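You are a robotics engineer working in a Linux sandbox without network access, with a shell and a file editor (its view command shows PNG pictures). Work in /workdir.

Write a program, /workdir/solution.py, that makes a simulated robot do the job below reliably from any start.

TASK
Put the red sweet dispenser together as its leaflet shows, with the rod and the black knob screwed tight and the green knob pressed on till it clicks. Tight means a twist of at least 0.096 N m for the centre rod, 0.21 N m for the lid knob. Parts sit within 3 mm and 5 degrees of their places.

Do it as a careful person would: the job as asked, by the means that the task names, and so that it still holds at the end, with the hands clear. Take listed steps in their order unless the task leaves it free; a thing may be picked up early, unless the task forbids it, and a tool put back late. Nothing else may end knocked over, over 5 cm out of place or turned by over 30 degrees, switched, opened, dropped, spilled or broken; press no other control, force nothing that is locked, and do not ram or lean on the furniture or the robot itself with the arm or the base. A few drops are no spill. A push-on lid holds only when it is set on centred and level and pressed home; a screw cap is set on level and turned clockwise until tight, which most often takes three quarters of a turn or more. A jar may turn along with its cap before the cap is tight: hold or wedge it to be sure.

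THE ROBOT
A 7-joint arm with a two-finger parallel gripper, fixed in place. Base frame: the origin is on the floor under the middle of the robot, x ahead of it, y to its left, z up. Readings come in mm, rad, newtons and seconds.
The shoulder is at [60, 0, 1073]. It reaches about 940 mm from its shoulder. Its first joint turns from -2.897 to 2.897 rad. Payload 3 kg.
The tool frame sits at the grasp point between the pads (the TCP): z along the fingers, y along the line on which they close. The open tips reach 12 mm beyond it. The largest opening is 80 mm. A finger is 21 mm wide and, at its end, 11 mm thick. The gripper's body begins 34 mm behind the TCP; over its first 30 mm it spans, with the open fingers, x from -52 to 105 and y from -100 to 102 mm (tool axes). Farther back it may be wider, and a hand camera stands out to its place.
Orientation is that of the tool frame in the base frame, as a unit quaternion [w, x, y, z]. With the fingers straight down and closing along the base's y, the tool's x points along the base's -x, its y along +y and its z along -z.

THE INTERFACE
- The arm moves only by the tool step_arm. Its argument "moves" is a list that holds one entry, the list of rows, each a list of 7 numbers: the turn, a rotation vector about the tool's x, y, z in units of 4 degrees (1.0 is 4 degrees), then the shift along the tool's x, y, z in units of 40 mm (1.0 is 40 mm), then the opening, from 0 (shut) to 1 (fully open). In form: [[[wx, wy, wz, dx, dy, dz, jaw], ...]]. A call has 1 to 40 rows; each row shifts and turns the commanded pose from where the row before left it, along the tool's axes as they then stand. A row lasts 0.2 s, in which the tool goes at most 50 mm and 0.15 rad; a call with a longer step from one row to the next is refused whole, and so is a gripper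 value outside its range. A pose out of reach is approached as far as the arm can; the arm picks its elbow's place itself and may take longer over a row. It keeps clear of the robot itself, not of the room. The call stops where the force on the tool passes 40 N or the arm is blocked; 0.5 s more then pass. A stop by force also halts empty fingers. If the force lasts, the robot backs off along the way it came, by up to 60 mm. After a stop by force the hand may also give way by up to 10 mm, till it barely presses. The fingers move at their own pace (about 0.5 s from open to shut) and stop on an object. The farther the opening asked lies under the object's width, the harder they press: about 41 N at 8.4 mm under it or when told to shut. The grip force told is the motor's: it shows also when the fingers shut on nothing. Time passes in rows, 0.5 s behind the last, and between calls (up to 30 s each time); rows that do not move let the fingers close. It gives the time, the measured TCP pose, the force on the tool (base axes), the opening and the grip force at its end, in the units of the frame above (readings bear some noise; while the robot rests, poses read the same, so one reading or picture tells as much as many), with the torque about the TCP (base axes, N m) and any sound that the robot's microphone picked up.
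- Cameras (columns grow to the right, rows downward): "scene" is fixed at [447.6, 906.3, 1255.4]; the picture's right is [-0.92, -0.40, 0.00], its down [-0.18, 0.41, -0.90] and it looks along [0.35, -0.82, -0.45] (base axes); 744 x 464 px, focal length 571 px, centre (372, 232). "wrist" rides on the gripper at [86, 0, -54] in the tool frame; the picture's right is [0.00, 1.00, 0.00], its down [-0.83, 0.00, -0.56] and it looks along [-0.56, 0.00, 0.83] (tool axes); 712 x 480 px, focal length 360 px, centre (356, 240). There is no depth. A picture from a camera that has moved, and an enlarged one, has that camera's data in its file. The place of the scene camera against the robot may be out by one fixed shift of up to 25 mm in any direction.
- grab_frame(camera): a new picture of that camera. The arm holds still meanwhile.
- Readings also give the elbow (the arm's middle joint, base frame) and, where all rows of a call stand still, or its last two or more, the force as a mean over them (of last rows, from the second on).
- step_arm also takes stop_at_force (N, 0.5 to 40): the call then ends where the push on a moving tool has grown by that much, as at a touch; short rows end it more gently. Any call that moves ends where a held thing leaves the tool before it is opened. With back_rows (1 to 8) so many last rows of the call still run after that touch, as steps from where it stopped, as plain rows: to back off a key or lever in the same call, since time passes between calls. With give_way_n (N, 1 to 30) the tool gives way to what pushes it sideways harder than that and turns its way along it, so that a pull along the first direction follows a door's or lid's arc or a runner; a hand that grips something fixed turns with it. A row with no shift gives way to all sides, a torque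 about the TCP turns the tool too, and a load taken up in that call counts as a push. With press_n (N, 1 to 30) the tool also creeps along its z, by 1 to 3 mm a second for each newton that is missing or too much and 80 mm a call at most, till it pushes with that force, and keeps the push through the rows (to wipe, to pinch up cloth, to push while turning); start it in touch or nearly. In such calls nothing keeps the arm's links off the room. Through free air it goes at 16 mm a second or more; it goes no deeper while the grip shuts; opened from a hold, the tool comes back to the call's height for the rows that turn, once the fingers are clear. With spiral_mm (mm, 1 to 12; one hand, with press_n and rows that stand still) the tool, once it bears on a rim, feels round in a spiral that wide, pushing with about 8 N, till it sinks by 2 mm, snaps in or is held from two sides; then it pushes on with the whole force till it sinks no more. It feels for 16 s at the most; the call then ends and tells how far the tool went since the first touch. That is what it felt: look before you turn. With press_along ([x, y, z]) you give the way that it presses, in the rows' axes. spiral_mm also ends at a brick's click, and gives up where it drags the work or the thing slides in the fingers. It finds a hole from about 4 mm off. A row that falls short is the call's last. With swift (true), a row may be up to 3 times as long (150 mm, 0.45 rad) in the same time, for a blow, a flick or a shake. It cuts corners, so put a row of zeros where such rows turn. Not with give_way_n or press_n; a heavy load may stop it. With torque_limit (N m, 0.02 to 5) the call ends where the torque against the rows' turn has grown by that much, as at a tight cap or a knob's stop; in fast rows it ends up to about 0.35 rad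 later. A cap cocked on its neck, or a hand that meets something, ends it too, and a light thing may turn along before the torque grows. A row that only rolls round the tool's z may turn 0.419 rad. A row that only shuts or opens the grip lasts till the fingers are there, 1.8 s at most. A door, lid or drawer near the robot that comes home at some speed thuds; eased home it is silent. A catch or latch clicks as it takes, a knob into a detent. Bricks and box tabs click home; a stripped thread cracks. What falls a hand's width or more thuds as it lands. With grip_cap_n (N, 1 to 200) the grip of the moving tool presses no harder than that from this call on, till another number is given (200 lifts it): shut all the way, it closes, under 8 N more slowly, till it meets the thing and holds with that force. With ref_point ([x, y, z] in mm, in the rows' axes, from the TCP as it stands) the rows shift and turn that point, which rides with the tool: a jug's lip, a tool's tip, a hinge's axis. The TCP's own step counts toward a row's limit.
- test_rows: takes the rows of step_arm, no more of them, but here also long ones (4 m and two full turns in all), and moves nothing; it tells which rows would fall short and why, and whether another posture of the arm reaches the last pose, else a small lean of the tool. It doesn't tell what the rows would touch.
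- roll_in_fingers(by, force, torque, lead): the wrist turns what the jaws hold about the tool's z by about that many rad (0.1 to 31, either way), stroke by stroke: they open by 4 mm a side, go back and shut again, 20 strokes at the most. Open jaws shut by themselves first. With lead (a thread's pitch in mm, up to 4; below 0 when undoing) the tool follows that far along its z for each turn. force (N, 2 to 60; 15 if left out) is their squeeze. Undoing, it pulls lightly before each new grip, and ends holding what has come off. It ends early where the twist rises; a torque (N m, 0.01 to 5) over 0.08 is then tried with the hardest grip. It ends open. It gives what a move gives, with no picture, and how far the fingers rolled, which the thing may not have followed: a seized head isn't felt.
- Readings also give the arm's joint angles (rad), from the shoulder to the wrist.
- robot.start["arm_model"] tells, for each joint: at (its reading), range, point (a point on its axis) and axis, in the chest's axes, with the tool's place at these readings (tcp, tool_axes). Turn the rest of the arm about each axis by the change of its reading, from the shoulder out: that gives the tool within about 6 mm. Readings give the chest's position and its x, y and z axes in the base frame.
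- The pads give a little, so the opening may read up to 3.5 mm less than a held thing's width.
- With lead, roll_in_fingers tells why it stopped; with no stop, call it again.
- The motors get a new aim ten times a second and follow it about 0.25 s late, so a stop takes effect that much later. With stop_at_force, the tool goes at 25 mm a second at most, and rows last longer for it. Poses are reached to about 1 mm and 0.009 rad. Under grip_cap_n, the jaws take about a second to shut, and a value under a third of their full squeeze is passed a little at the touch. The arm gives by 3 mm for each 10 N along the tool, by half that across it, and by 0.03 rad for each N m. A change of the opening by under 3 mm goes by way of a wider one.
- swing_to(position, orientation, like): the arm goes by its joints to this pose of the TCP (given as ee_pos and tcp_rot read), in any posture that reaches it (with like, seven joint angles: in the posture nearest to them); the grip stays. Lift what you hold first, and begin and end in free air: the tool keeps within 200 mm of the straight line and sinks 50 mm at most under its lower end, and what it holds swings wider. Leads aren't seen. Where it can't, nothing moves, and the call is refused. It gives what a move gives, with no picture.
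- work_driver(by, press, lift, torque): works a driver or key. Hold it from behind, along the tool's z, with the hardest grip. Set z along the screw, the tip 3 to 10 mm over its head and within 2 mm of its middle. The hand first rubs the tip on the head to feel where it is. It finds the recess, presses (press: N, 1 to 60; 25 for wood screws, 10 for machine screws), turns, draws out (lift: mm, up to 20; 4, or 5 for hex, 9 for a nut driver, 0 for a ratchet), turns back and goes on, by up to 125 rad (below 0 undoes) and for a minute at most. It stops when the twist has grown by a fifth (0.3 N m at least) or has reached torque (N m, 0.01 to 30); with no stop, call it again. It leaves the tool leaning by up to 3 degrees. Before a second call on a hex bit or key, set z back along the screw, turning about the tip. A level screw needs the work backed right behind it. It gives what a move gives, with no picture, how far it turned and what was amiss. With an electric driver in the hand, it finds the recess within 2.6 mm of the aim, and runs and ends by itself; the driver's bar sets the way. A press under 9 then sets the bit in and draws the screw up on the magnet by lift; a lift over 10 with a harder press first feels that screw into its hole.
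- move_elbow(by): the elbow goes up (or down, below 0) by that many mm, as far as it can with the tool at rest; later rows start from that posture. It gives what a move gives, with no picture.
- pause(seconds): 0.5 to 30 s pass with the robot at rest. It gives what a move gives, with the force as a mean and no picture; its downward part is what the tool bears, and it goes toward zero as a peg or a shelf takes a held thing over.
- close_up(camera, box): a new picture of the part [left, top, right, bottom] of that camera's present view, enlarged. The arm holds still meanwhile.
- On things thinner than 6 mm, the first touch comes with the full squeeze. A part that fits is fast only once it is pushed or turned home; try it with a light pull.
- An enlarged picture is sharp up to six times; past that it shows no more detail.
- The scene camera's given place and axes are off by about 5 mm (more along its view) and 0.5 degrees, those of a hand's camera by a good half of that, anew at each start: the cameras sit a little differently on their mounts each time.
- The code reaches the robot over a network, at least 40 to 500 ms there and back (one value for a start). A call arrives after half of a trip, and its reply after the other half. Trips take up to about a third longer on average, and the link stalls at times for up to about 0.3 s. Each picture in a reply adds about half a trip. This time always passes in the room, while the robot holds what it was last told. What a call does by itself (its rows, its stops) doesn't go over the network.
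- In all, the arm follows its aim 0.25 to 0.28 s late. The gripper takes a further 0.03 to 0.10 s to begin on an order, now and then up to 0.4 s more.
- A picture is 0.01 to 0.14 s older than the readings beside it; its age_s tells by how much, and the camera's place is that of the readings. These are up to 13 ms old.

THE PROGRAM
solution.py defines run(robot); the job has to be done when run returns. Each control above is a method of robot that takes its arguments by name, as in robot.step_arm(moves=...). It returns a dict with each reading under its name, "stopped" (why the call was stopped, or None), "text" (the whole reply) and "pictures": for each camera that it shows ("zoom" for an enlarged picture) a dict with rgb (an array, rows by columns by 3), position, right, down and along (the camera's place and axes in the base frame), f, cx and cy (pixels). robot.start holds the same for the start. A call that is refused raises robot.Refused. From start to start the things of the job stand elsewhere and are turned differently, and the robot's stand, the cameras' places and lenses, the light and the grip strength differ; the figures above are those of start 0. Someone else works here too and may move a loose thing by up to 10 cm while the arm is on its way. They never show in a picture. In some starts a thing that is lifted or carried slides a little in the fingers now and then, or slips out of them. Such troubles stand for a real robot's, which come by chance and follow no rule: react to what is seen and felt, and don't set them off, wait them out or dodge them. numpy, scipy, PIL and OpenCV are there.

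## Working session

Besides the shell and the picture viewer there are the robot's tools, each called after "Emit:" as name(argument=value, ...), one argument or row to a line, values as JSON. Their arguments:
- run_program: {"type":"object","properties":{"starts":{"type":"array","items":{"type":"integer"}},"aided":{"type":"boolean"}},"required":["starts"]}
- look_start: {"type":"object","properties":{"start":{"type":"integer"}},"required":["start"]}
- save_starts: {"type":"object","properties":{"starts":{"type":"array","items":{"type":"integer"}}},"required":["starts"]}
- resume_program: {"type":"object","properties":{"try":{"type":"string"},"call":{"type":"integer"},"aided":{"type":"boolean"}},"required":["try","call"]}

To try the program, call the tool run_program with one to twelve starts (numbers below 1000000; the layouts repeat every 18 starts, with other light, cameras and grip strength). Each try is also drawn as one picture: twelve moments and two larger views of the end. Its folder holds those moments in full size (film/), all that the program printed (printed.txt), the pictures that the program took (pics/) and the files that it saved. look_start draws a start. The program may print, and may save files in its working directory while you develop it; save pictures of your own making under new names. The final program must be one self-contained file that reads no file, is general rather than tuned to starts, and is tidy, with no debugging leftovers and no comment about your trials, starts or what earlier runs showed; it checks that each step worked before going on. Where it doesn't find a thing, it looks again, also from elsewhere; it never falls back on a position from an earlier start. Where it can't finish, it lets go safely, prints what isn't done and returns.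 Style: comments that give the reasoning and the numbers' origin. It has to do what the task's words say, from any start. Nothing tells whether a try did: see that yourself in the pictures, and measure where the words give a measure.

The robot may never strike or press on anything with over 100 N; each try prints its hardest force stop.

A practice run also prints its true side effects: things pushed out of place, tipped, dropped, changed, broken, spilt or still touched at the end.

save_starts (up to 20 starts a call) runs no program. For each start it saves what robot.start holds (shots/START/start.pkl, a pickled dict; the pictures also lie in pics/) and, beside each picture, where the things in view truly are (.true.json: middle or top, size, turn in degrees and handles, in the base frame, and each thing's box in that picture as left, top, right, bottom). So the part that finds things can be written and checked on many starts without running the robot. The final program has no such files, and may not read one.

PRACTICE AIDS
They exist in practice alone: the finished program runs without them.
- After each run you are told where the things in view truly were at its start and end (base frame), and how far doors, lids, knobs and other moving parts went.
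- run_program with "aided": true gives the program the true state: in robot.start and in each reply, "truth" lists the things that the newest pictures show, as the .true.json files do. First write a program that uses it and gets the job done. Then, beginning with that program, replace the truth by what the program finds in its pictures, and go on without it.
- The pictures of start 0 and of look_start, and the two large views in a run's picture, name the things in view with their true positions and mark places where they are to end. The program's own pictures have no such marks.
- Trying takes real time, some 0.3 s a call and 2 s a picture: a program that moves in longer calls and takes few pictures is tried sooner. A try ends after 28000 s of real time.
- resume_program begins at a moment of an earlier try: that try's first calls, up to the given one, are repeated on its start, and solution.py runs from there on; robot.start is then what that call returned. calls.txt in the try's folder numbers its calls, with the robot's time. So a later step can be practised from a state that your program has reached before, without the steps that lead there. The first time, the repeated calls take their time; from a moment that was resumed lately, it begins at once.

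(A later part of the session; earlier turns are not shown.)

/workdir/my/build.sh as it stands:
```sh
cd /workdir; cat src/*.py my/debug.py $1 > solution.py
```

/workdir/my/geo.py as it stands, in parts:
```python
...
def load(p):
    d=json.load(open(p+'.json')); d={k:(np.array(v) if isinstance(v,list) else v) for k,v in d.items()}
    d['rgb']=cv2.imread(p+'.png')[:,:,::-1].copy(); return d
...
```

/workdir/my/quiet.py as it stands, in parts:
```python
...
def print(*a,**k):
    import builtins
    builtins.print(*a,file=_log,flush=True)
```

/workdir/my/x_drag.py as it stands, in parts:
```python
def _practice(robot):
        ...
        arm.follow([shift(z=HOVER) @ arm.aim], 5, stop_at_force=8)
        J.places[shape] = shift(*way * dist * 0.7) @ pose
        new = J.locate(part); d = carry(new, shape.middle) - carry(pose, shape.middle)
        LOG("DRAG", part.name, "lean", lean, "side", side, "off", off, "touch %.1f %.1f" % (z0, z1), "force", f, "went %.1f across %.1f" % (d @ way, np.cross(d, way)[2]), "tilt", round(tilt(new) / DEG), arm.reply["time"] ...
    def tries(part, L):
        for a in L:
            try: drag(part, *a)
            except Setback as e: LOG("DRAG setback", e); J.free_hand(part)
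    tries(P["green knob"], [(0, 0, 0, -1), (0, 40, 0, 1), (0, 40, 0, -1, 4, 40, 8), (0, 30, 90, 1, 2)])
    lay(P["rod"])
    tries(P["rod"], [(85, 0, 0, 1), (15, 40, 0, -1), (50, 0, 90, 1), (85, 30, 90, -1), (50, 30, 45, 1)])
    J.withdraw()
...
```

View /workdir/my/t1.png

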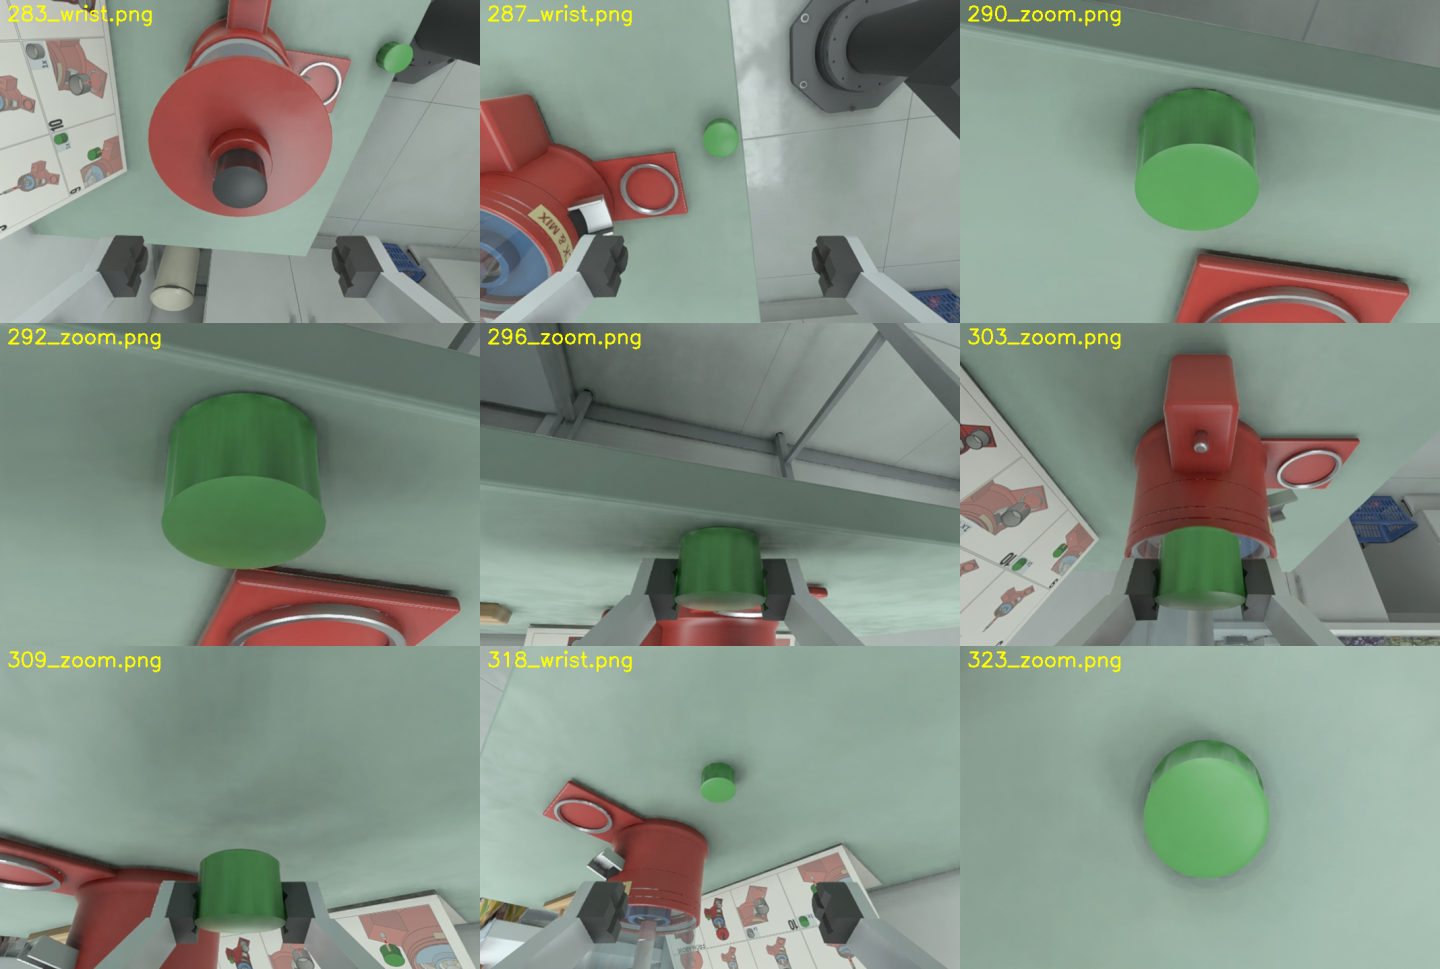

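```bash
cd /workdir; cat > solution.py <<'E'
import pickle
def run(robot):
    print(robot.start["text"])
    pickle.dump({k:v for k,v in robot.start.items() if k!='pictures'}, open("st.pkl","wb"))
    print(robot.pause(seconds=1)["text"])
    robot.grab_frame(camera="scene")
    robot.close_up(camera="scene", box=[250,80,550,280])
E
cat my/mkresume.py; cat my/x_resume.py | head -40
```

```text
# usage: mkresume.py dir call part  -> my/x_resume.py
exec(open('my/dev.py').read()); import base64
d,call,name=sys.argv[1],int(sys.argv[2]),sys.argv[3]
s=[s for s in snaps(d) if s['call']<=call][-1]; print(s['tag'],s['call'],s['part'],s['load'] is not None)
st=pickle.load(open('shots/%s/start.pkl'%d.split('start')[1],'rb'))
lens=st['pictures']['wrist']
data=dict(s={k:s[k] for k in('places','fitted','load','error')},model=st['arm_model'],f=lens['f'],shape=lens['rgb'].shape,name=name)
open('my/x_resume.py','w').write('''

import base64
_D=_pickle.loads(base64.b64decode(%r))
def _practice(robot):
    robot.start=dict(robot.start,arm_model=_D['model'],pictures={'wrist':{'f':_D['f'],'rgb':np.zeros(_D['shape'])}})
    J=Job(Arm(robot)); s=_D['s']; P={p.name:p for p in PARTS}
    S={v:k for k,v in NAMES.items()}|{'base':BASE,'table':TABLE,'leaflet':LEAFLET,'shelving':SHELVING}
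    J.arm.error[:]=s['error']; J.places={S[k]:v for k,v in s['places'].items()}; J.fitted=[P[n] for n in s['fitted']]
    if s['load'] is not None and J.holds(P[_D['name']]): J.load=(P[_D['name']].shape,s['load'])
    J.arm.look()
    try:
        for part in PARTS[len(J.fitted):]: J.persist(J.put_in,part,10)
        print('done')
    except Setback as e: print('FAILED',e)
    J.withdraw()
def run(robot):
    _practice(_Spy(robot))
'''%base64.b64encode(pickle.dumps(data)))


import base64
_D=_pickle.loads(base64.b64decode(b'gASV3gsAAAAAAAB9lCiMAXOUfZQojAZwbGFjZXOUfZQojARiYXNllIwWbnVtcHkuX2NvcmUubXVsdGlhcnJheZSMDF9yZWNvbnN0cnVjdJSTlIwFbnVtcHmUjAduZGFycmF5lJOUSwCFlEMBYpSHlFKUKEsBSwRLBIaUaAmMBWR0eXBllJOUjAJmOJSJiIeUUpQoSwOMATyUTk5OSv////9K/////0sAdJRiiUOALJv7w/3/7z8GewtAuOpXvwAAAAAAAAAA8tjeAiM1gkAJewtAuOpXPyyb+8P9/+8/AAAAAAAAAACElIeUChpaQAAAAAAAAAAAAAAAAAAAAAAAAAAAAADwP/QR8jO7HodAAAAAAAAAAAAAAAAAAAAAAAAAAAAAAAAAAAAAAAAA8D+UdJRijAV0YWJsZZRoCGgLSwCFlGgNh5RSlChLAUsESwSGlGgViUOAGjSo7fz/7z/nf101swpcPwAAAAAAAAAAimTh4m7jhEDlf101swpcvxk0qO38/+8/AAAAAAAAAAAzCF/wXyNVQAAAAAAAAAAAAAAAAAAAAAAAAAAAAADwP/QR8jO7HodAAAAAAAAAAAAAAAAAAAAAAAAAAAAAAAAAAAAAAAAA8D+UdJRijAhzaGVsdmluZ5RoHYwHbGVhZmxldJRoCGgLSwCFlGgNh5RSlChLAUsESwSGlGgViUOAgpSDY5yz6z+474UbQmGJv6Wagne1A+A/WZ4/P3+Ph0C2GXYqUSKFP7xV4EFe/+8/+ALpsihOfD8W95WnYAZXQJ5AbR4YBOC/HeNPn9TMSr98aPSPHLTrP4rYpNfJQYdAAAAAAAAAAAAAAAAAAAAAAAAAAAAAAAAAAAAAAAAA8D+UdJRijAVib2FyZJRoCGgLSwCFlGgNh5RSlChLAUsESwSGlGgViUOAB4Cfp5hyAL9oXrz////vvwAAAAAAAAAABBTjXaO9g0BoXrz////vPweAn6eYcgC/AAAAAAAAAAA6MwqlgmhjwAAAAAAAAAAAAAAAAAAAAAAAAAAAAADwP/QR8jO7HodAAAAAAAAAAAAAAAAAAAAAAAAAAAAAAAAAAAAAAAAA8D+UdJRijAVndWFyZJRoCGgLSwCFlGgNh5RSlChLAUsESwSGlGgViUOAXlgzHR3T7z/BE7xvHMO6vwAAAAAAAAAAXaQtgqDpfEDBE7xvHMO6P15YMx0d0+8/AAAAAAAAAAAdlbiiWM9uQAAAAAAAAAAAAAAAAAAAAAAAAAAAAADwP/QR8jO7HodAAAAAAAAAAAAAAAAAAAAAAAAAAAAAAAAAAAAAAAAA8D+UdJRijANsaWSUaAhoC0sAhZRoDYeUUpQoSwFLBEsEhpRoFYlDgAAAAAAAAPA/AAAAAAAAAAAAAAAAAAAAADDiaAfZeYRAAAAAAAAAAAAAAAAAAADwPwAAAAAAAAAAxh97KU2icUAAAAAAAAAAAAAAAAAAAAAAAAAAAAAA8D/0EfIzux6HQAAAAAAAAAAAAAAAAAAAAAAAAAAAAAAAAAAAAAAAAPA/lHSUYowKZ3JlZW4ga25vYpRoCGgLSwCFlGgNh5RSlChLAUsESwSGlGgViUOAAAAAAAAA8D8AAAAAAAAAAAAAAAAAAAAAd1XSKnwGhkAAAAAAAAAAAAAAAAAAAPA/AAAAAAAAAADVo0k4qtRkwAAAAAAAAAAAAAAAAAAAAAAAAAAAAADwP/QR8jO7HodAAAAAAAAAAAAAAAAAAAAAAAAAAAAAAAAAAAAAAAAA8D+UdJRijApibGFjayBrbm9ilGgIaAtLAIWUaA2HlFKUKEsBSwRLBIaUaBWJQ4AAAAAAAADwPwAAAAAAAAAAAAAAAAAAAAAFKLxr9D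aBQAAAAAAAAAAAAAAAAAAA8D8AAAAAAAAAAIXD5ML+AG3AAAAAAAAAAAAAAAAAAAAAAAAAAAAAAPA/9BHyM7seh0AAAAAAAAAAAAAAAAAAAAAAAAAAAAAAAAAAAAAAAADwP5R0lGKMA3JvZJRoCGgLSwCFlGgNh5RSlChLAUsESwSGlGgViUOAAAAAAAAA8D8AAAAAAAAAAAAAAAAAAAAA9FrR/Z7Bg0AAAAAAAAAAAAAAAAAAAPA/AAAAAAAAAAAEpFluwbJqwAAAAAAAAAAAAAAAAAAAAAAAAAAAAADwP/QR8jO7fodAAAAAAAAAAAAAAAAAAAAAAAAAAAAAAAAAAAAAAAAA8D+UdJRijARkcnVtlGgIaAtLAIWUaA2HlFKUKEsBSwRLBIaUaBWJQ4AAAAAAAADwPwAAAAAAAAAAAAAAAAAAAACfNJ+W18mHQAAAAAAAAAAAAAAAAAAA8D8AAAAAAAAAADAR96KduHpAAAAAAAAAAAAAAAAAAAAAAAAAAAAAAPA/9BHyM7seh0AAAAAAAAAAAAAAAAAAAAAAAAAAAAAAAAAAAAAAAADwP5R0lGKMA2N1cJRoCGgLSwCFlGgNh5RSlChLAUsESwSGlGgViUOAAAAAAAAA8D8AAAAAAAAAAAAAAAAAAAAA+zKTcyf5ekAAAAAAAAAAAAAAAAAAAPA/AAAAAAAAAAAdUVw6wBRYwAAAAAAAAAAAAAAAAAAAAAAAAAAAAADwP/QR8jO7HodAAAAAAAAAAAAAAAAAAAAAAAAAAAAAAAAAAAAAAAAA8D+UdJRidYwGZml0dGVklF2UKIwEZ2VhcpSMBXdoZWVslGWMBGxvYWSUTowFZXJyb3KUaAhoC0sAhZRoDYeUUpQoSwFLBoWUaBWJQzCOxgh3FX0FwA30+/j3bQlA5T+5jeAP/D+DamfVO+ttP7qey62ncHO/wk6NTWA+YT+UdJRidYwFbW9kZWyUfZQojAJhdJRdlChHP8z5sTFl05lHv9K4pc5bQkZHP2KYiPhhpg1HQARWKMvRJEpHP0bwBo24usdHP+yLl3hXKbNHP80ytV7x/d9ljAVyYW5nZZRdlChdlChHwAbmEoOQQtlHQAbmEoOQQtllXZQoR7/7pWV/tpmFRz/7pWV/tpmFZV2UKEfABuYSg5BC2UdABuYSg5BC2WVdlChHP7rO7g88s+VHQAhLgn+hoM9lXZQoR8AG5hKDkELZR0AG5hKDkELZZV2UKEe/4m5Dqnm7rkdACP49HMEA52VdlChHwA0ukk8ifQNHQACdkrf+CK9lZYwFcG9pbnSUXZQoXZQoR0BOAAAAAAAARwAAAAAAAAAARwAAAAAAAAAAZV2UKEdATgAAAAAAAEcAAAAAAAAAAEcAAAAAAAAAAGVdlChHwDzMzMzMzM1HwDSAAAAAAABHQHLpmZmZmZplXZQoR0BIDMzMzMzNR8AEAAAAAAAAR0B0ZmZmZmZmZV2UKEdAeFszMzMzM0dAUzMzMzMzM0dAYrAAAAAAAGVdlChHQHhbMzMzMzNHQFMzMzMzMzNHQGKwAAAAAABlXZQoR0B9tmZmZmZmR0BYLMzMzMzNR0BFQAAAAAAAZWWMBGF4aXOUXZQoXZQoRwAAAAAAAAAARwAAAAAAAAAARz/wAAAAAAAAZV2UKEe/zLxqfvnbI0c/7y8an752yUcAAAAAAAAAAGVdlChHv9H9itq59VpHv7CWu5jH4oJHP+6j1wo9cKRlXZQoR7/NBIFvAGjcRz/vKwIMSbpeR79G8AaNuLrHZV2UKEc/6EMspXp4bEc/xocrAgxJuke/5BbwBo24u2VdlChHv8z0HyEtdzJHP+8r08NhE0BHvxo24uscQy1lXZQoRwAAAAAAAAAAR78aNuLrHEMtR7/wAAAAAAAAZWWMBnNsaWRlc5RdlCiJiYmJiYmJZYwDdGNwlF2UKEdAfbZmZmZmZkdAWCzMzMzMzUfATMAAAAAAAGWMCXRvb2xfYXhlc5RdlChdlChHv/AAAAAAAABHAAAAAAAAAABHAAAAAAAAAABlXZQoRwAAAAAAAAAARz/wAAAAAAAAR78aNuLrHEMtZV2UKEcAAAAAAAAAAEe/Gjbi6xxDLUe/8AAAAAAAAGVldYwBZpRHQHaBmZmZmZqMBXNoYXBllE3gAU3IAksDh5SMBG5hbWWUjAVndWFyZJR1Lg=='))
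def _practice(robot):
    robot.start=dict(robot.start,arm_model=_D['model'],pictures={'wrist':{'f':_D['f'],'rgb':np.zeros(_D['shape'])}})
    J=Job(Arm(robot)); s=_D['s']; P={p.name:p for p in PARTS}
    S={v:k for k,v in NAMES.items()}|{'base':BASE,'table':TABLE,'leaflet':LEAFLET,'shelving':SHELVING}
    J.arm.error[:]=s['error']; J.places={S[k]:v for k,v in s['places'].items()}; J.fitted=[P[n] for n in s['fitted']]
    if s['load'] is not None and J.holds(P[_D['name']]): J.load=(P[_D['name']].shape,s['load'])
    J.arm.look()
    try:
        for part in PARTS[len(J.fitted):3]: J.persist(J.put_in,part,3)
        print('done')
    except Setback as e: print('FAILED',e)
    J.withdraw()
def run(robot):
    _practice(_Spy(robot))
```

Emit:
resume_program(
  try="045_start139",
  call=263,
)

```text
start 139: the program ran to its end; ended at 769 s after 3 calls; force stops 0; side effects: di turner is still touched; picture: runs/046_start139/film.png
truly, at the start (base frame, mm): drive gear middle [461.0, 367.0, 750.0], turned -135.0 degrees; portion wheel middle [104.0, 682.0, 753.0], turned -121.0 degrees; guard plate middle [215.0, 623.0, 747.0], turned -40.0 degrees; dispenser drum middle [233.0, 853.0, 795.0], turned 144.0 degrees; dispenser lid middle [300.0, 708.0, 752.0], turned -41.0 degrees; catch cup middle [530.0, 160.0, 757.0], turned 15.0 degrees; centre rod middle [654.0, 309.0, 816.0], turned -55.0 degrees; lid knob middle [635.0, 417.0, 750.0], turned -180.0 degrees; turning knob middle [307.0, 386.0, 752.0], turned -142.0 degrees; dispenser base middle [398.0, 513.0, 795.0], turned -45.0 degrees
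truly, at the end (base frame, mm): portion wheel middle [408.0, 557.0, 824.0], turned -156.0 degrees; guard plate middle [400.0, 549.0, 835.0], turned -45.0 degrees; dispenser drum middle [409.0, 557.0, 891.0], turned 110.0 degrees; dispenser lid middle [409.0, 557.0, 952.0], turned -55.0 degrees; catch cup middle [530.0, 160.0, 757.0], turned 15.0 degrees; centre rod middle [409.0, 557.0, 908.0], turned 68.0 degrees; lid knob middle [409.0, 557.0, 974.0], turned -10.0 degrees; turning knob middle [475.0, 492.0, 842.0], turned -67.0 degrees; dispenser base middle [398.0, 513.0, 795.0], turned -45.0 degrees; peg board middle [620.0, 357.0, 754.0], turned -55.0 degrees; dispenser leaflet middle [609.0, 726.0, 873.0], turned -46.0 degrees
time: 765.7
ee_pos: [474.6, 492.1, 850.0]
tcp_rot: [-0.066, 0.91, -0.375, -0.162]
force: [-0.8, -0.2, 0.2]
moment: [0.0, 0.0, -0.01]
grip_width: 32.9
grip_force: 39.6
joint angles: [0.66, 0.595, 0.161, 1.841, 0.389, 0.75, -1.857]
elbow: [245.2, 159.1, 1290.3]
joints allow a turn about the tool's z of: [4.189, -2.618]
chest position: [-0.1, 0.1, 1073.1]
chest axes: [[1.0, 0.0, 0.0], [0.0, 1.0, 0.0], [0.0, 0.0, 1.0]]
time: 767.5
ee_pos: [474.5, 492.1, 850.1]
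tcp_rot: [-0.066, 0.91, -0.375, -0.162]
force: [0.2, 0.3, -0.5]
mean force: [-0.14, -0.17, 0.0]
moment: [0.06, -0.03, 0.04]
grip_width: 32.9
grip_force: 40.0
joint angles: [0.66, 0.595, 0.161, 1.841, 0.389, 0.75, -1.857]
elbow: [245.2, 159.1, 1290.3]
chest position: [-0.1, 0.1, 1073.1]
chest axes: [[1.0, 0.0, 0.0], [0.0, 1.0, 0.0], [0.0, 0.0, 1.0]]
```

```bash
cd /workdir; ls runs/046_start139 runs/046_start139/pics; python3 -c "
import pickle; s=pickle.load(open('runs/046_start139/st.pkl','rb')); print({k:v for k,v in s.items() if k not in('arm_model','text')})"
```

```text
runs/046_start139:
calls.txt
film
film.png
pics
printed.txt
solution.py
st.pkl

runs/046_start139/pics:
305_scene.json
305_scene.png
306_zoom.json
306_zoom.png
{'stopped': None, 'time': 765.7, 'ee_pos': [474.6, 492.1, 850.0], 'tcp_rot': [-0.066, 0.91, -0.375, -0.162], 'force': [-0.8, -0.2, 0.2], 'moment': [0.0, 0.0, -0.01], 'grip_width': 32.9, 'grip_force': 39.6, 'joint angles': [0.66, 0.595, 0.161, 1.841, 0.389, 0.75, -1.857], 'elbow': [245.2, 159.1, 1290.3], "joints allow a turn about the tool's z of": [4.189, -2.618], 'chest position': [-0.1, 0.1, 1073.1], 'chest axes': [[1.0, 0.0, 0.0], [0.0, 1.0, 0.0], [0.0, 0.0, 1.0]]}
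```

View /workdir/runs/046_start139/film.png

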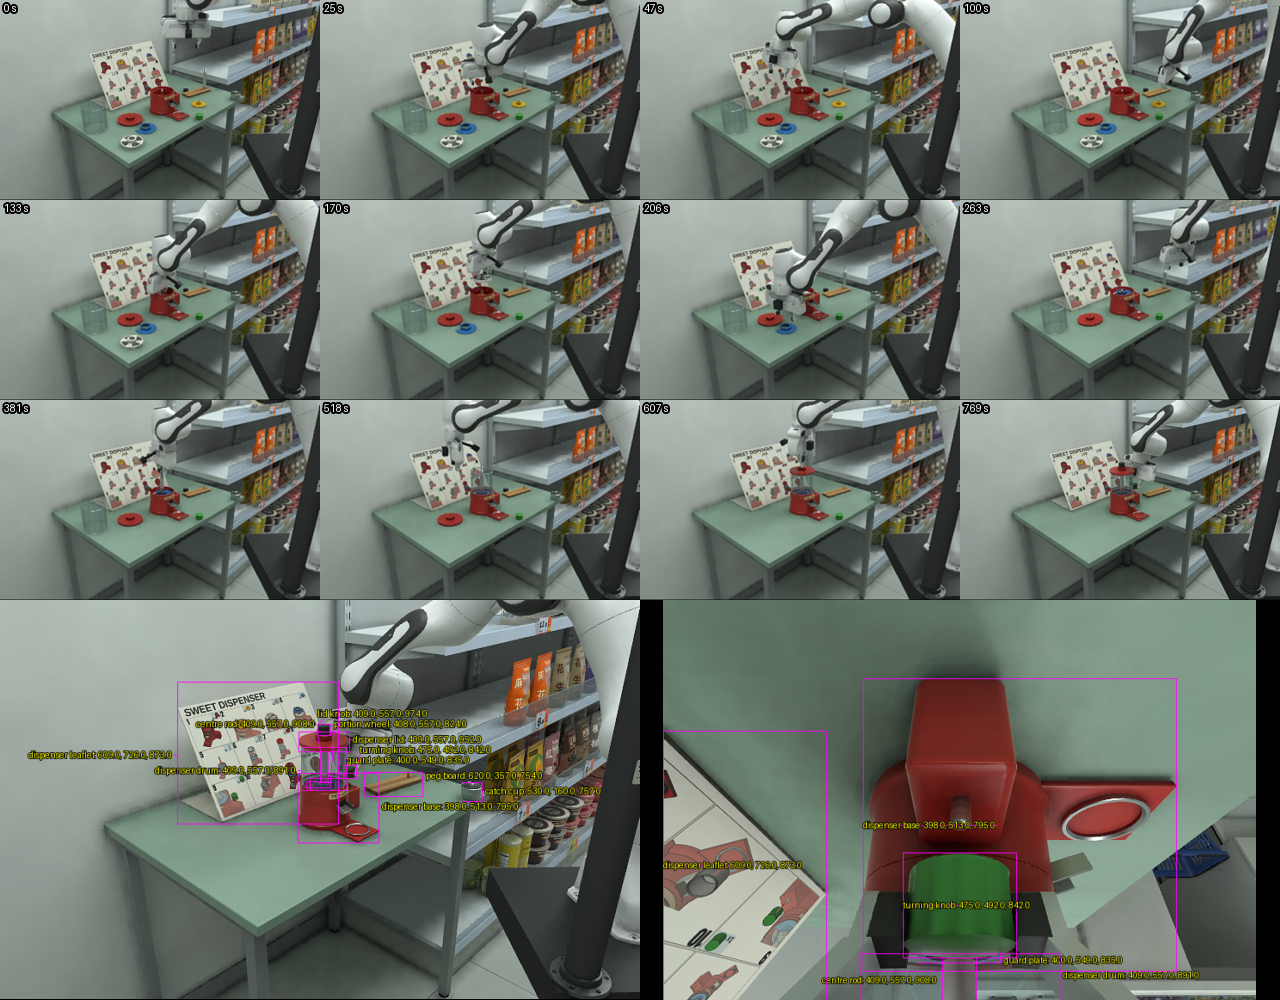

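```bash
cd /workdir; export OMP_NUM_THREADS=1 OPENBLAS_NUM_THREADS=1; cp my/final_045.py solution.py; cat runs/044_start129/log.txt | grep -v "^  " | tail -30 | cut -c1-200; grep -n "SETBACK\|cramped\|inspect rod\|^grip rod" runs/043_start126/log.txt | cut -c1-200 | head -30; ls runs/031_start79; grep -n "green" runs/031_start79/log.txt | cut -c1-200 | head
```

```text
calibrated [ 522.01 -372.64  740.43    0.      0.    -45.39] [-2.52 -0.82 -5.02] [-0.   -0.41  0.35] [0.93 0.92 0.9  0.88 0.92]
furniture [ 86.15 -19.5    0.     0.     0.     0.15] [158.95   9.34   5.17   0.28  30.35  -1.14]
inspect green knob 0.97 0.93 [  96.29 -372.04    0.  ] 0 true[ 0.2 -1.5 -0.4]
DRAG none green knob 0 0
inspect green knob 0.94 0.92 [  95.91 -372.39    0.  ] 0 true[ 0.8 -1.6 -0.4]
DRAG none green knob 40 0
inspect green knob 0.96 0.93 [  96.41 -372.24    0.  ] 0 true[ 0.3 -1.3 -0.4]
DRAG none green knob 40 0
inspect green knob 0.94 0.93 [  96.26 -372.16    0.  ] 0 true[ 0.3 -1.5 -0.4]
DRAG none green knob 30 90
inspect rod 0.8 0.82 [ 104.   -279.71   12.  ] 0 true[ 0.1 -0.9 -0.2]
grip rod ending 2.83 [-62.42 725.55 853.13 112.42  55.    -0.  ]
last look 0.97 [ 0.41 -0.02  0.  ] true[-0.3 -0.9 -0.2]
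gripped 17.1 25.4 [-0.03 -0.04 -0.05] [ 0.64 -0.78 -0.25 -0.02 -0.18  0.15]
inspect rod 0.7 0.79 [ 324.78 -317.88    6.77] 91 true[-0.8  1.1  2.7] tilt 90
DRAG none rod 0 0
inspect rod 0.81 0.74 [ 324.05 -317.26    9.  ] 90 true[-0.9 -0.  -0.4] tilt 90
DRAG none rod 40 0
inspect rod 0.77 0.79 [ 325.37 -317.99    6.4 ] 91 true[-1.1  1.7  3.5] tilt 90
DRAG none rod 0 90
inspect rod 0.79 0.79 [ 324.98 -317.98    6.49] 91 true[-0.8  1.4  3.2] tilt 90
DRAG none rod 30 90
inspect rod 0.79 0.79 [ 324.98 -317.9     6.4 ] 91 true[-0.9  1.3  3.3] tilt 90
DRAG none rod 30 45
31:SETBACK wheel it isn't where it was 79.9 [-125.14  299.55   78.51] 171.9
76:inspect rod 0.64 0.75 [ 112.46 -305.11   12.  ] 0 true[ 0.5  0.7 -0.3]
77:grip rod best_seating 0.86 [-14.33 810.75 850.4    4.33  -5.     0.  ]
84:SETBACK rod the held thing left the tool; the commanded pose is now the measured one 0.0 [   5.85 -137.04  255.73] 385.9
86:inspect rod 0.3 0.73 [   9.33 -152.76    9.  ] 90 true[ 1.4 -0.  -0.5] tilt 90
87:grip rod best_parking inf False
88:cramped rod -6.4 [160.34 -86.94   0.    -1.6    0.     0.  ] [ -2.33 622.93 753.87 -19.37  -2.88  19.69]
89:SETBACK rod no grip suits it 79.5 [ -89.78 -128.88  186.88] 403.3
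91:inspect rod 0.66 0.7 [   9.47 -152.73    9.  ] 90 true[ 1.3  0.  -0.5] tilt 90
92:grip rod best_parking inf False
93:cramped rod -6.2 [-13.79  59.29   0.    -0.35   0.     3.78] [ -2.17 615.66 757.34 153.49  29.73 -15.93]
94:SETBACK rod no grip suits it 79.5 [-61.4  -92.18 186.7 ] 440.8
96:inspect rod 0.74 0.74 [   9.3  -152.76    9.  ] 90 true[ 1.5 -0.  -0.5] tilt 90
97:grip rod best_parking inf False
98:cramped rod -5.5 [-12.04  59.5    0.     1.42   0.     8.51] [ -1.99 611.19 756.14 154.27  29.76 -13.9 ]
99:SETBACK rod no grip suits it 79.5 [ -65.47 -166.6   186.97] 481.1
101:inspect rod 0.8 0.74 [   9.41 -152.44    9.  ] 90 true[ 1.4 -0.2 -0.5] tilt 90
102:grip rod best_parking inf False
103:cramped rod -5.4 [-11.3   59.33   0.    -0.53   0.     9.  ] [ -2.   610.6  757.48 154.82  30.02 -13.08]
104:SETBACK rod no grip suits it 79.5 [-62.33 -92.89 186.83] 515.6
106:inspect rod 0.75 0.74 [   9.35 -152.86    9.  ] 90 true[ 1.4  0.1 -0.5] tilt 90
107:grip rod best_parking inf False
108:cramped rod -5.9 [-15.37  84.6    0.     1.37   0.     5.08] [ -2.2  617.67 754.52 160.1    5.2  -15.44]
109:SETBACK rod no grip suits it 79.5 [ -65.52 -166.75  186.06] 555.9
111:inspect rod 0.78 0.74 [   9.63 -152.37    9.  ] 90 true[ 1.2 -0.2 -0.5] tilt 90
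112:grip rod best_parking inf False
113:cramped rod -6.1 [-12.84  65.07   0.    -0.85   0.     0.  ] [ -2.28 619.83 757.01 155.86  24.26 -14.11]
114:SETBACK rod no grip suits it 79.5 [-61.68 -92.03 186.48] 597.4
116:inspect rod 0.74 0.73 [   9.33 -152.68    9.  ] 90 true[ 1.5 -0.  -0.5] tilt 90
117:grip rod best_parking inf False
calls.txt
film
film.png
log.txt
pics
printed.txt
snaps.pkl
solution.py
8:  likeliest green knob [(0.94, [142.0, -341.0, 0.0], 0), (0.94, [142.0, -341.0, 0.0], 0), (0.94, [142.0, -341.0, 0.0], 0)]
130:  likeliest green knob [(0.96, [141.0, -341.0, 0.0], 0), (0.96, [141.0, -341.0, 0.0], 0), (0.96, [141.0, -341.0, 0.0], 0)]
132:inspect green knob 0.96 0.95 [ 141.24 -341.33    0.  ] 0 true[ 0.6 -0.7 -0.1]
133:grip green knob best_seating 1.35 [ 31.15 805.6  760.41 -61.15 -25.    -0.  ]
135:SETBACK green knob it isn't where it was 79.7 [ 141.5  -341.52   70.47] 696.6
136:  likeliest green knob [(0.96, [235.0, -357.0, 0.0], 0), (0.96, [235.0, -357.0, 0.0], 0), (0.45, [225.0, -337.0, 0.0], 0)]
138:inspect green knob 0.0 0.95 [ 234.71 -357.91    0.  ] 0 true[ 0.9 -0.3 -0.1]
139:grip green knob best_seating inf False
140:grip green knob best_parking inf False
141:cramped green knob -inf [  4.26  40.54 -10.68   4.49  -6.77   0.  ] [ 31.05 901.24 761.12 -26.8  -40.54  10.68]
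```

```bash
cd /workdir; export OMP_NUM_THREADS=1 OPENBLAS_NUM_THREADS=1; python3 - <<'E'
s=open('my/x_drag.py').read()
s=s.replace('''    tries(P["green knob"], [(0, 0, 0, -1), (0, 40, 0, 1), (0, 40, 0, -1, 4, 40, 8), (0, 30, 90, 1, 2)])''',
'''    tries(P["green knob"], [(0, 0, 0, -1), (0, 40, 0, 1), (0, 50, 0, -1, 4, 40, 11), (0, 30, 0, 1, 2)])''')
s=s.replace('''[(85, 0, 0, 1), (15, 40, 0, -1), (50, 0, 90, 1), (85, 30, 90, -1), (50, 30, 45, 1)]''','''[(85, 0, 0, 1), (15, 40, 0, -1), (50, 0, 90, 1, 6), (85, 30, 90, -1, 6), (50, 30, 45, 1, 8)]''')
open('my/x_drag.py','w').write(s)
E
sh my/build.sh my/x_drag.py; python3 -c "import solution"; rm -f log.txt snaps.pkl
```

```text
(no output)
```

Emit:
run_program(
  starts=[135,136],
  aided=true,
)

```text
start 135: the program ran to its end; ended at 442 s after 157 calls; force stops 0; side effects: none; picture: runs/047_start135/film.png
truly, at the start (base frame, mm): drive gear middle [535.0, -133.0, 750.0], turned 11.0 degrees; portion wheel middle [463.0, 399.0, 753.0], turned -38.0 degrees; guard plate middle [452.0, 246.0, 747.0], turned -82.0 degrees; dispenser drum middle [762.0, 428.0, 795.0], turned 81.0 degrees; dispenser lid middle [656.0, 283.0, 752.0], turned -93.0 degrees; catch cup middle [433.0, -96.0, 757.0], turned -123.0 degrees; centre rod middle [633.0, -213.0, 816.0], turned -90.0 degrees; lid knob middle [552.0, -231.0, 750.0], turned 24.0 degrees; turning knob middle [706.0, -166.0, 752.0], turned 64.0 degrees; dispenser base middle [544.0, 81.0, 795.0], turned -90.0 degrees; peg board middle [633.0, -155.0, 754.0], turned -90.0 degrees; dispenser leaflet middle [851.0, 94.0, 873.0], turned -89.0 degrees
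truly, at the end (base frame, mm): drive gear middle [535.0, -133.0, 750.0], turned 11.0 degrees; portion wheel middle [463.0, 399.0, 753.0], turned -38.0 degrees; guard plate middle [452.0, 246.0, 747.0], turned -82.0 degrees; dispenser drum middle [762.0, 428.0, 795.0], turned 81.0 degrees; dispenser lid middle [656.0, 283.0, 752.0], turned -93.0 degrees; catch cup middle [433.0, -96.0, 757.0], turned -123.0 degrees; centre rod middle [608.0, 465.0, 749.0], turned -168.0 degrees; lid knob middle [552.0, -231.0, 750.0], turned 24.0 degrees; turning knob middle [706.0, -166.0, 752.0], turned 64.0 degrees; dispenser base middle [544.0, 81.0, 795.0], turned -90.0 degrees; peg board middle [633.0, -155.0, 754.0], turned -90.0 degrees

start 136: the program ran to its end; ended at 1462 s after 492 calls; force stops 0; side effects: di turner on the floor; picture: runs/047_start136/film.png
truly, at the start (base frame, mm): drive gear middle [491.0, 299.0, 750.0], turned -52.0 degrees; portion wheel middle [233.0, 724.0, 753.0], turned 160.0 degrees; guard plate middle [252.0, 540.0, 747.0], turned 40.0 degrees; dispenser drum middle [345.0, 835.0, 795.0], turned -37.0 degrees; dispenser lid middle [357.0, 644.0, 752.0], turned -45.0 degrees; catch cup middle [538.0, 194.0, 757.0], turned 55.0 degrees; centre rod middle [666.0, 304.0, 816.0], turned -54.0 degrees; lid knob middle [626.0, 169.0, 750.0], turned -139.0 degrees; turning knob middle [479.0, 148.0, 752.0], turned 113.0 degrees; dispenser base middle [398.0, 442.0, 795.0], turned -45.0 degrees; peg board middle [633.0, 351.0, 754.0], turned -54.0 degrees
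truly, at the end (base frame, mm): drive gear middle [491.0, 299.0, 750.0], turned -52.0 degrees; portion wheel middle [233.0, 724.0, 753.0], turned 160.0 degrees; guard plate middle [252.0, 540.0, 747.0], turned 40.0 degrees; dispenser drum middle [345.0, 835.0, 795.0], turned -37.0 degrees; dispenser lid middle [357.0, 644.0, 752.0], turned -45.0 degrees; catch cup middle [538.0, 194.0, 757.0], turned 55.0 degrees; centre rod middle [85.0, 622.0, 749.0], turned -110.0 degrees; lid knob middle [626.0, 169.0, 750.0], turned -139.0 degrees; turning knob middle [510.0, 202.0, 17.0], turned 133.0 degrees; dispenser base middle [398.0, 442.0, 795.0], turned -45.0 degrees
```

```bash
cd /workdir; grep -h "DRAG" runs/047_start135/log.txt runs/047_start136/log.txt | cut -c1-200
```

```text
DRAG none green knob 0 0
DRAG none green knob 40 0
DRAG none green knob 50 0
DRAG none green knob 30 0
DRAG none rod 0 0
DRAG none rod 40 0
DRAG rod lean 0 side 90 off 0 touch -0.4 -0.3 force [0.7 0.1 7.8] went 39.5 across 1.5 tilt 90 322.8
DRAG none rod 30 90
DRAG rod lean 30 side 45 off 0 touch 7.7 -7.6 force [-0.1 -8.4  9.6] went 9.8 across 15.4 tilt 90 422.3
DRAG setback it isn't to be seen
DRAG setback it isn't to be seen
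DRAG setback it isn't to be seen
DRAG setback it isn't to be seen
DRAG rod lean 0 side 0 off 0 touch -0.4 -0.4 force [1.7 0.3 2. ] went 34.1 across 0.2 tilt 90 1172.1
DRAG rod lean 40 side 0 off 0 touch 13.3 13.1 force [-0.4  0.2  2.6] went 32.5 across -0.3 tilt 90 1232.4
DRAG rod lean 0 side 90 off 0 touch 0.2 0.1 force [ 1.1 -0.5  4.6] went 32.0 across 1.7 tilt 90 1294.3
DRAG rod lean 30 side 90 off 0 touch 2.0 -7.4 force [-4.4  2.3  7.6] went 9.3 across 11.1 tilt 90 1357.8
DRAG rod lean 30 side 45 off 0 touch 9.0 -7.1 force [ 4.7 -2.7  7.7] went 12.1 across -16.2 tilt 90 1443.4
```

```bash
cd /workdir; sed -n 1,22p runs/047_start136/log.txt | grep -v likeliest | cut -c1-200; grep -m3 -n "thud\|heard" runs/047_start136/log.txt | cut -c1-250;  for f in o60_new o62 o65a o65b; do echo == $f; tail -n 14 my/$f.txt | cut -c1-220; done; cat my/t65.py
```

```text
calibrated [408.83 486.8  740.14   0.     0.    45.04] [ 0.16 -0.07 -2.8 ] [ 0.19  0.23 -0.09] [0.92 0.91 0.91 0.89 0.93]
furniture [ 86.35 -20.2    0.     0.     0.    -0.09] [160.94 -16.06   4.5    0.13  29.66  -0.68]
  joints differ [ 0.16 -0.04 -0.01  2.64  0.51  0.55 -1.85] [0.274, -0.035, -0.126, 2.642, 0.508, 0.55, -1.854]
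  hole (0.9978480009704693, 0, 1) 1.1093024
inspect green knob 0.98 0.95 [-189.35 -288.75    0.  ] 0 true[-0.4 -0.8 -0.1]
keys ['stopped', 'text', 'time', 'ee_pos', 'tcp_rot', 'force', 'moment', 'grip_width', 'grip_force', 'joint angles', 'elbow', "joints allow a turn about the tool's z of", 'chest position', 'chest axes
    [50 step_arm] None ['heard: thud']
inspect green knob 0.0 0.0 [-217.35 -277.16    4.41] 4 true[  57.8   64.4 -739.5] tilt 84
inspect green knob 0.0 0.0 [-215.28 -277.6     0.  ] 0 true[  56.9   63.7 -735.1] tilt 84
18:    [50 step_arm] None ['heard: thud']
== o60_new
1 gea 0.4/0; whe 0.1/0; gua 0.5/0; rod 0.4/0; dru 0.8/-10; lid 0.1/0; bla PARK; gre 1.4/-25; cup 0.6/-15 | hops 95 rows 3 sway pct [ 3. 15. 26.] over [(17, 20), (19, 20)] edge 161/161^178 55/55^186 58/58^174 138/138^255 
4 gea 0.6/0; whe 0.1/0; gua 0.8/0; rod 0.4/0; dru 0.5/0; lid 0.2/5; bla 0.7/0; gre 1.8/-25; cup 0.9/-15 | hops 103 rows 2 sway pct [ 4. 10. 22.] over [] edge 182/182^178 115/115^186 52/141^204 155/155^255 40/40^380 214/2
9 gea 0.4/0; whe 0.1/0; gua 0.3/0; rod 0.4/0; dru 0.6/0; lid 0.1/5; bla 0.8/0; gre 1.6/-25; cup 0.7/-15 | hops 99 rows 3 sway pct [ 3. 14. 24.] over [] edge 165/165^178 93/93^186 94/94^174 118/118^255 58/58^380 214/216^3
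11 gea 0.5/0; whe 0.2/0; gua 0.2/0; rod 0.5/0; dru 0.5/0; lid 0.4/15; bla PARK; gre 1.8/-25; cup 0.8/-20 | hops 106 rows 3 sway pct [ 3. 15. 26.] over [] edge 151/151^178 92/92^186 71/71^174 113/113^255 52/52^380 214/241
15 gea 0.4/0; whe 0.1/0; gua 0.5/0; rod 0.4/0; dru 0.5/0; lid 0.7/20; bla 1.4/0; gre 1.6/-25; cup 1.3/-20 | hops 108 rows 2 sway pct [ 4. 12. 23.] over [] edge 75/75^178 98/98^186 131/131^174 58/126^225 69/69^380 214/239
17 gea 0.4/0; whe 0.1/0; gua 0.3/0; rod 1.0/-5; dru 0.5/0; lid 0.5/15; bla 0.6/0; gre 2.7/-15; cup 0.8/-20 | hops 102 rows 5 sway pct [ 4. 12. 22.] over [(22, 23)] edge 69/69^178 62/62^186 94/94^174 63/63^256 58/58^380 2
3 gea 0.5/0; whe 0.1/0; gua 0.4/0; rod 0.4/0; dru 0.5/0; lid 0.0/0; bla 0.6/0; gre 1.6/-25; cup 0.7/-15 | hops 96 rows 3 sway pct [ 4. 13. 23.] over [] edge 117/117^178 46/46^186 55/55^174 151/151^255 49/49^380 189/189^3
8 gea 0.4/0; whe 0.1/0; gua 0.5/0; rod 0.4/0; dru 0.5/0; lid 0.3/10; bla 0.6/0; gre 1.7/-20; cup 0.7/-15 | hops 94 rows 5 sway pct [ 3. 10. 22.] over [] edge 104/104^178 72/72^186 110/110^174 135/135^255 52/52^380 214/23
12 gea 0.5/0; whe 0.1/0; gua 0.4/0; rod 0.4/0; dru 0.6/0; lid 0.5/15; bla 0.6/0; gre 1.6/-25; cup 1.0/-15 | hops 111 rows 2 sway pct [ 3. 13. 28.] over [(28, 26), (26, 29)] edge 191/191^178 86/86^186 89/89^174 112/112^28
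== o62
025_start40 85 likeliest 0.73 err 2 tilt 88 any 0.61 err 1 tilt 88
025_start40 85 likeliest 0.71 err 10 tilt 0 any 0.81 err 2 tilt 88
025_start44 180 likeliest 0.75 err 2 tilt 180
025_start44 180 likeliest 0.87 err 3 tilt 180
025_start44 180 likeliest 0.74 err 3 tilt 0 any 0.00 err 6 tilt 1
025_start49 85 likeliest 0.84 err 2 tilt 88 any 0.80 err 2 tilt 88
025_start49 85 likeliest 0.71 err 2 tilt 88 any 0.76 err 1 tilt 88
029_start54 85 likeliest 0.85 err 3 tilt 88 any 0.69 err 2 tilt 88
029_start54 85 likeliest 0.71 err 2 tilt 88 any 0.66 err 2 tilt 88
029_start54 85 likeliest 0.79 err 3 tilt 88 any 0.73 err 2 tilt 88
029_start58 85 likeliest 0.87 err 3 tilt 88 any 0.74 err 2 tilt 88
029_start62 85 likeliest 0.86 err 1 tilt 88 any 0.73 err 1 tilt 88
030_start55 85 likeliest 0.84 err 3 tilt 88 any 0.69 err 2 tilt 88
030_start55 85 likeliest 0.72 err 1 tilt 88 any 0.72 err 3 tilt 89
== o65a
layout 2 n 42 49
layout 3 n 55 13
4 black knob cramped site [-47. -91.] rad 506 gap 13 base
layout 4 n 50 31
layout 5 n 38 7
6 green knob cramped site [111.  79.] rad 754 gap 44 leaflet
6 green knob cramped site [ 98. -49.] rad 705 gap 27 base
6 green knob cramped site [129. -26.] rad 741 gap 24 leaflet
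layout 6 n 47 56
7 drum NONE site [197. 296.] rad 949 gap 32 leaflet
7 drum NONE site [176. 338.] rad 951 gap 74 leaflet
7 green knob cramped site [ 222. -290.] rad 875 gap 63 leaflet
layout 7 n 48 32
layout 8 n 50 8
== o65b
11 green knob cramped site [ 92. -69.] rad 637 gap 32 base
layout 11 n 38 111
layout 12 n 43 12
13 drum NONE site [164. 310.] rad 926 gap 67 leaflet
layout 13 n 43 23
14 black knob cramped site [114. 106.] rad 755 gap 44 leaflet
14 black knob cramped site [104. -76.] rad 728 gap 48 base
14 black knob NONE site [148. -53.] rad 771 gap 9 leaflet
14 green knob cramped site [ 210. -263.] rad 860 gap 12 leaflet
14 green knob cramped site [ 192. -332.] rad 861 gap 81 leaflet
layout 14 n 42 87
layout 15 n 44 10
layout 16 n 47 9
layout 17 n 37 7
exec(open('my/t34.py').read().split("if __name__=='__main__':\n  for i")[0])
res=[]
for i in map(int,sys.argv[1].split(',')):
    J=world(i); rng=np.random.default_rng(i); t0=time.time(); n=0
    for k,p in enumerate(PARTS):
        if p.shape in J.places and p.shape is not ROD:
            home=J.places[p.shape]
            for a in np.arange(12)*30+rng.uniform(0,30):
                pose=shift(*rng.uniform(50,100)*np.array([np.cos(a*DEG),np.sin(a*DEG)]))@home
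                hull=carry(pose,p.shape.hull)
                gap=min(o.distance(carry(inverse(pl),hull)).min() for o,pl in J.things(p.shape,TABLE))
                if gap<8 or J.inset(hull).min()<0: continue
                n+=1; J.places[p.shape]=pose
                c,tool=J.choose_grip(p,pose,lambda *a:(0,))
                if tool is None:
                    try: J.cramped_grip(p,pose); r='cramped'
                    except Setback: r='NONE'
                    near=min(J.things(p.shape,TABLE),key=lambda t:t[0].distance(carry(inverse(t[1]),hull)).min())[0]
                    print(i,p.name,r,'site',show(inverse(J.site)@pose)[:2].round(),'rad %.0f'%length((pose[:3,3]-SHOULDER)[:2]),'gap %.0f'%gap,{BASE:'base',LEAFLET:'leaflet',SHELVING:'shelf'}.get(near) or NAMES[near],flush=True)
                    res.append((i,p.name,pose,r))
            J.places.pop(p.shape,None)
        J.places.pop(p.shape,None); J.fitted.append(p)
    print('layout',i,'n',n,round(time.time()-t0),flush=True)
pickle.dump(res,open('my/moved_%s.pkl'%sys.argv[2],'wb'))
```

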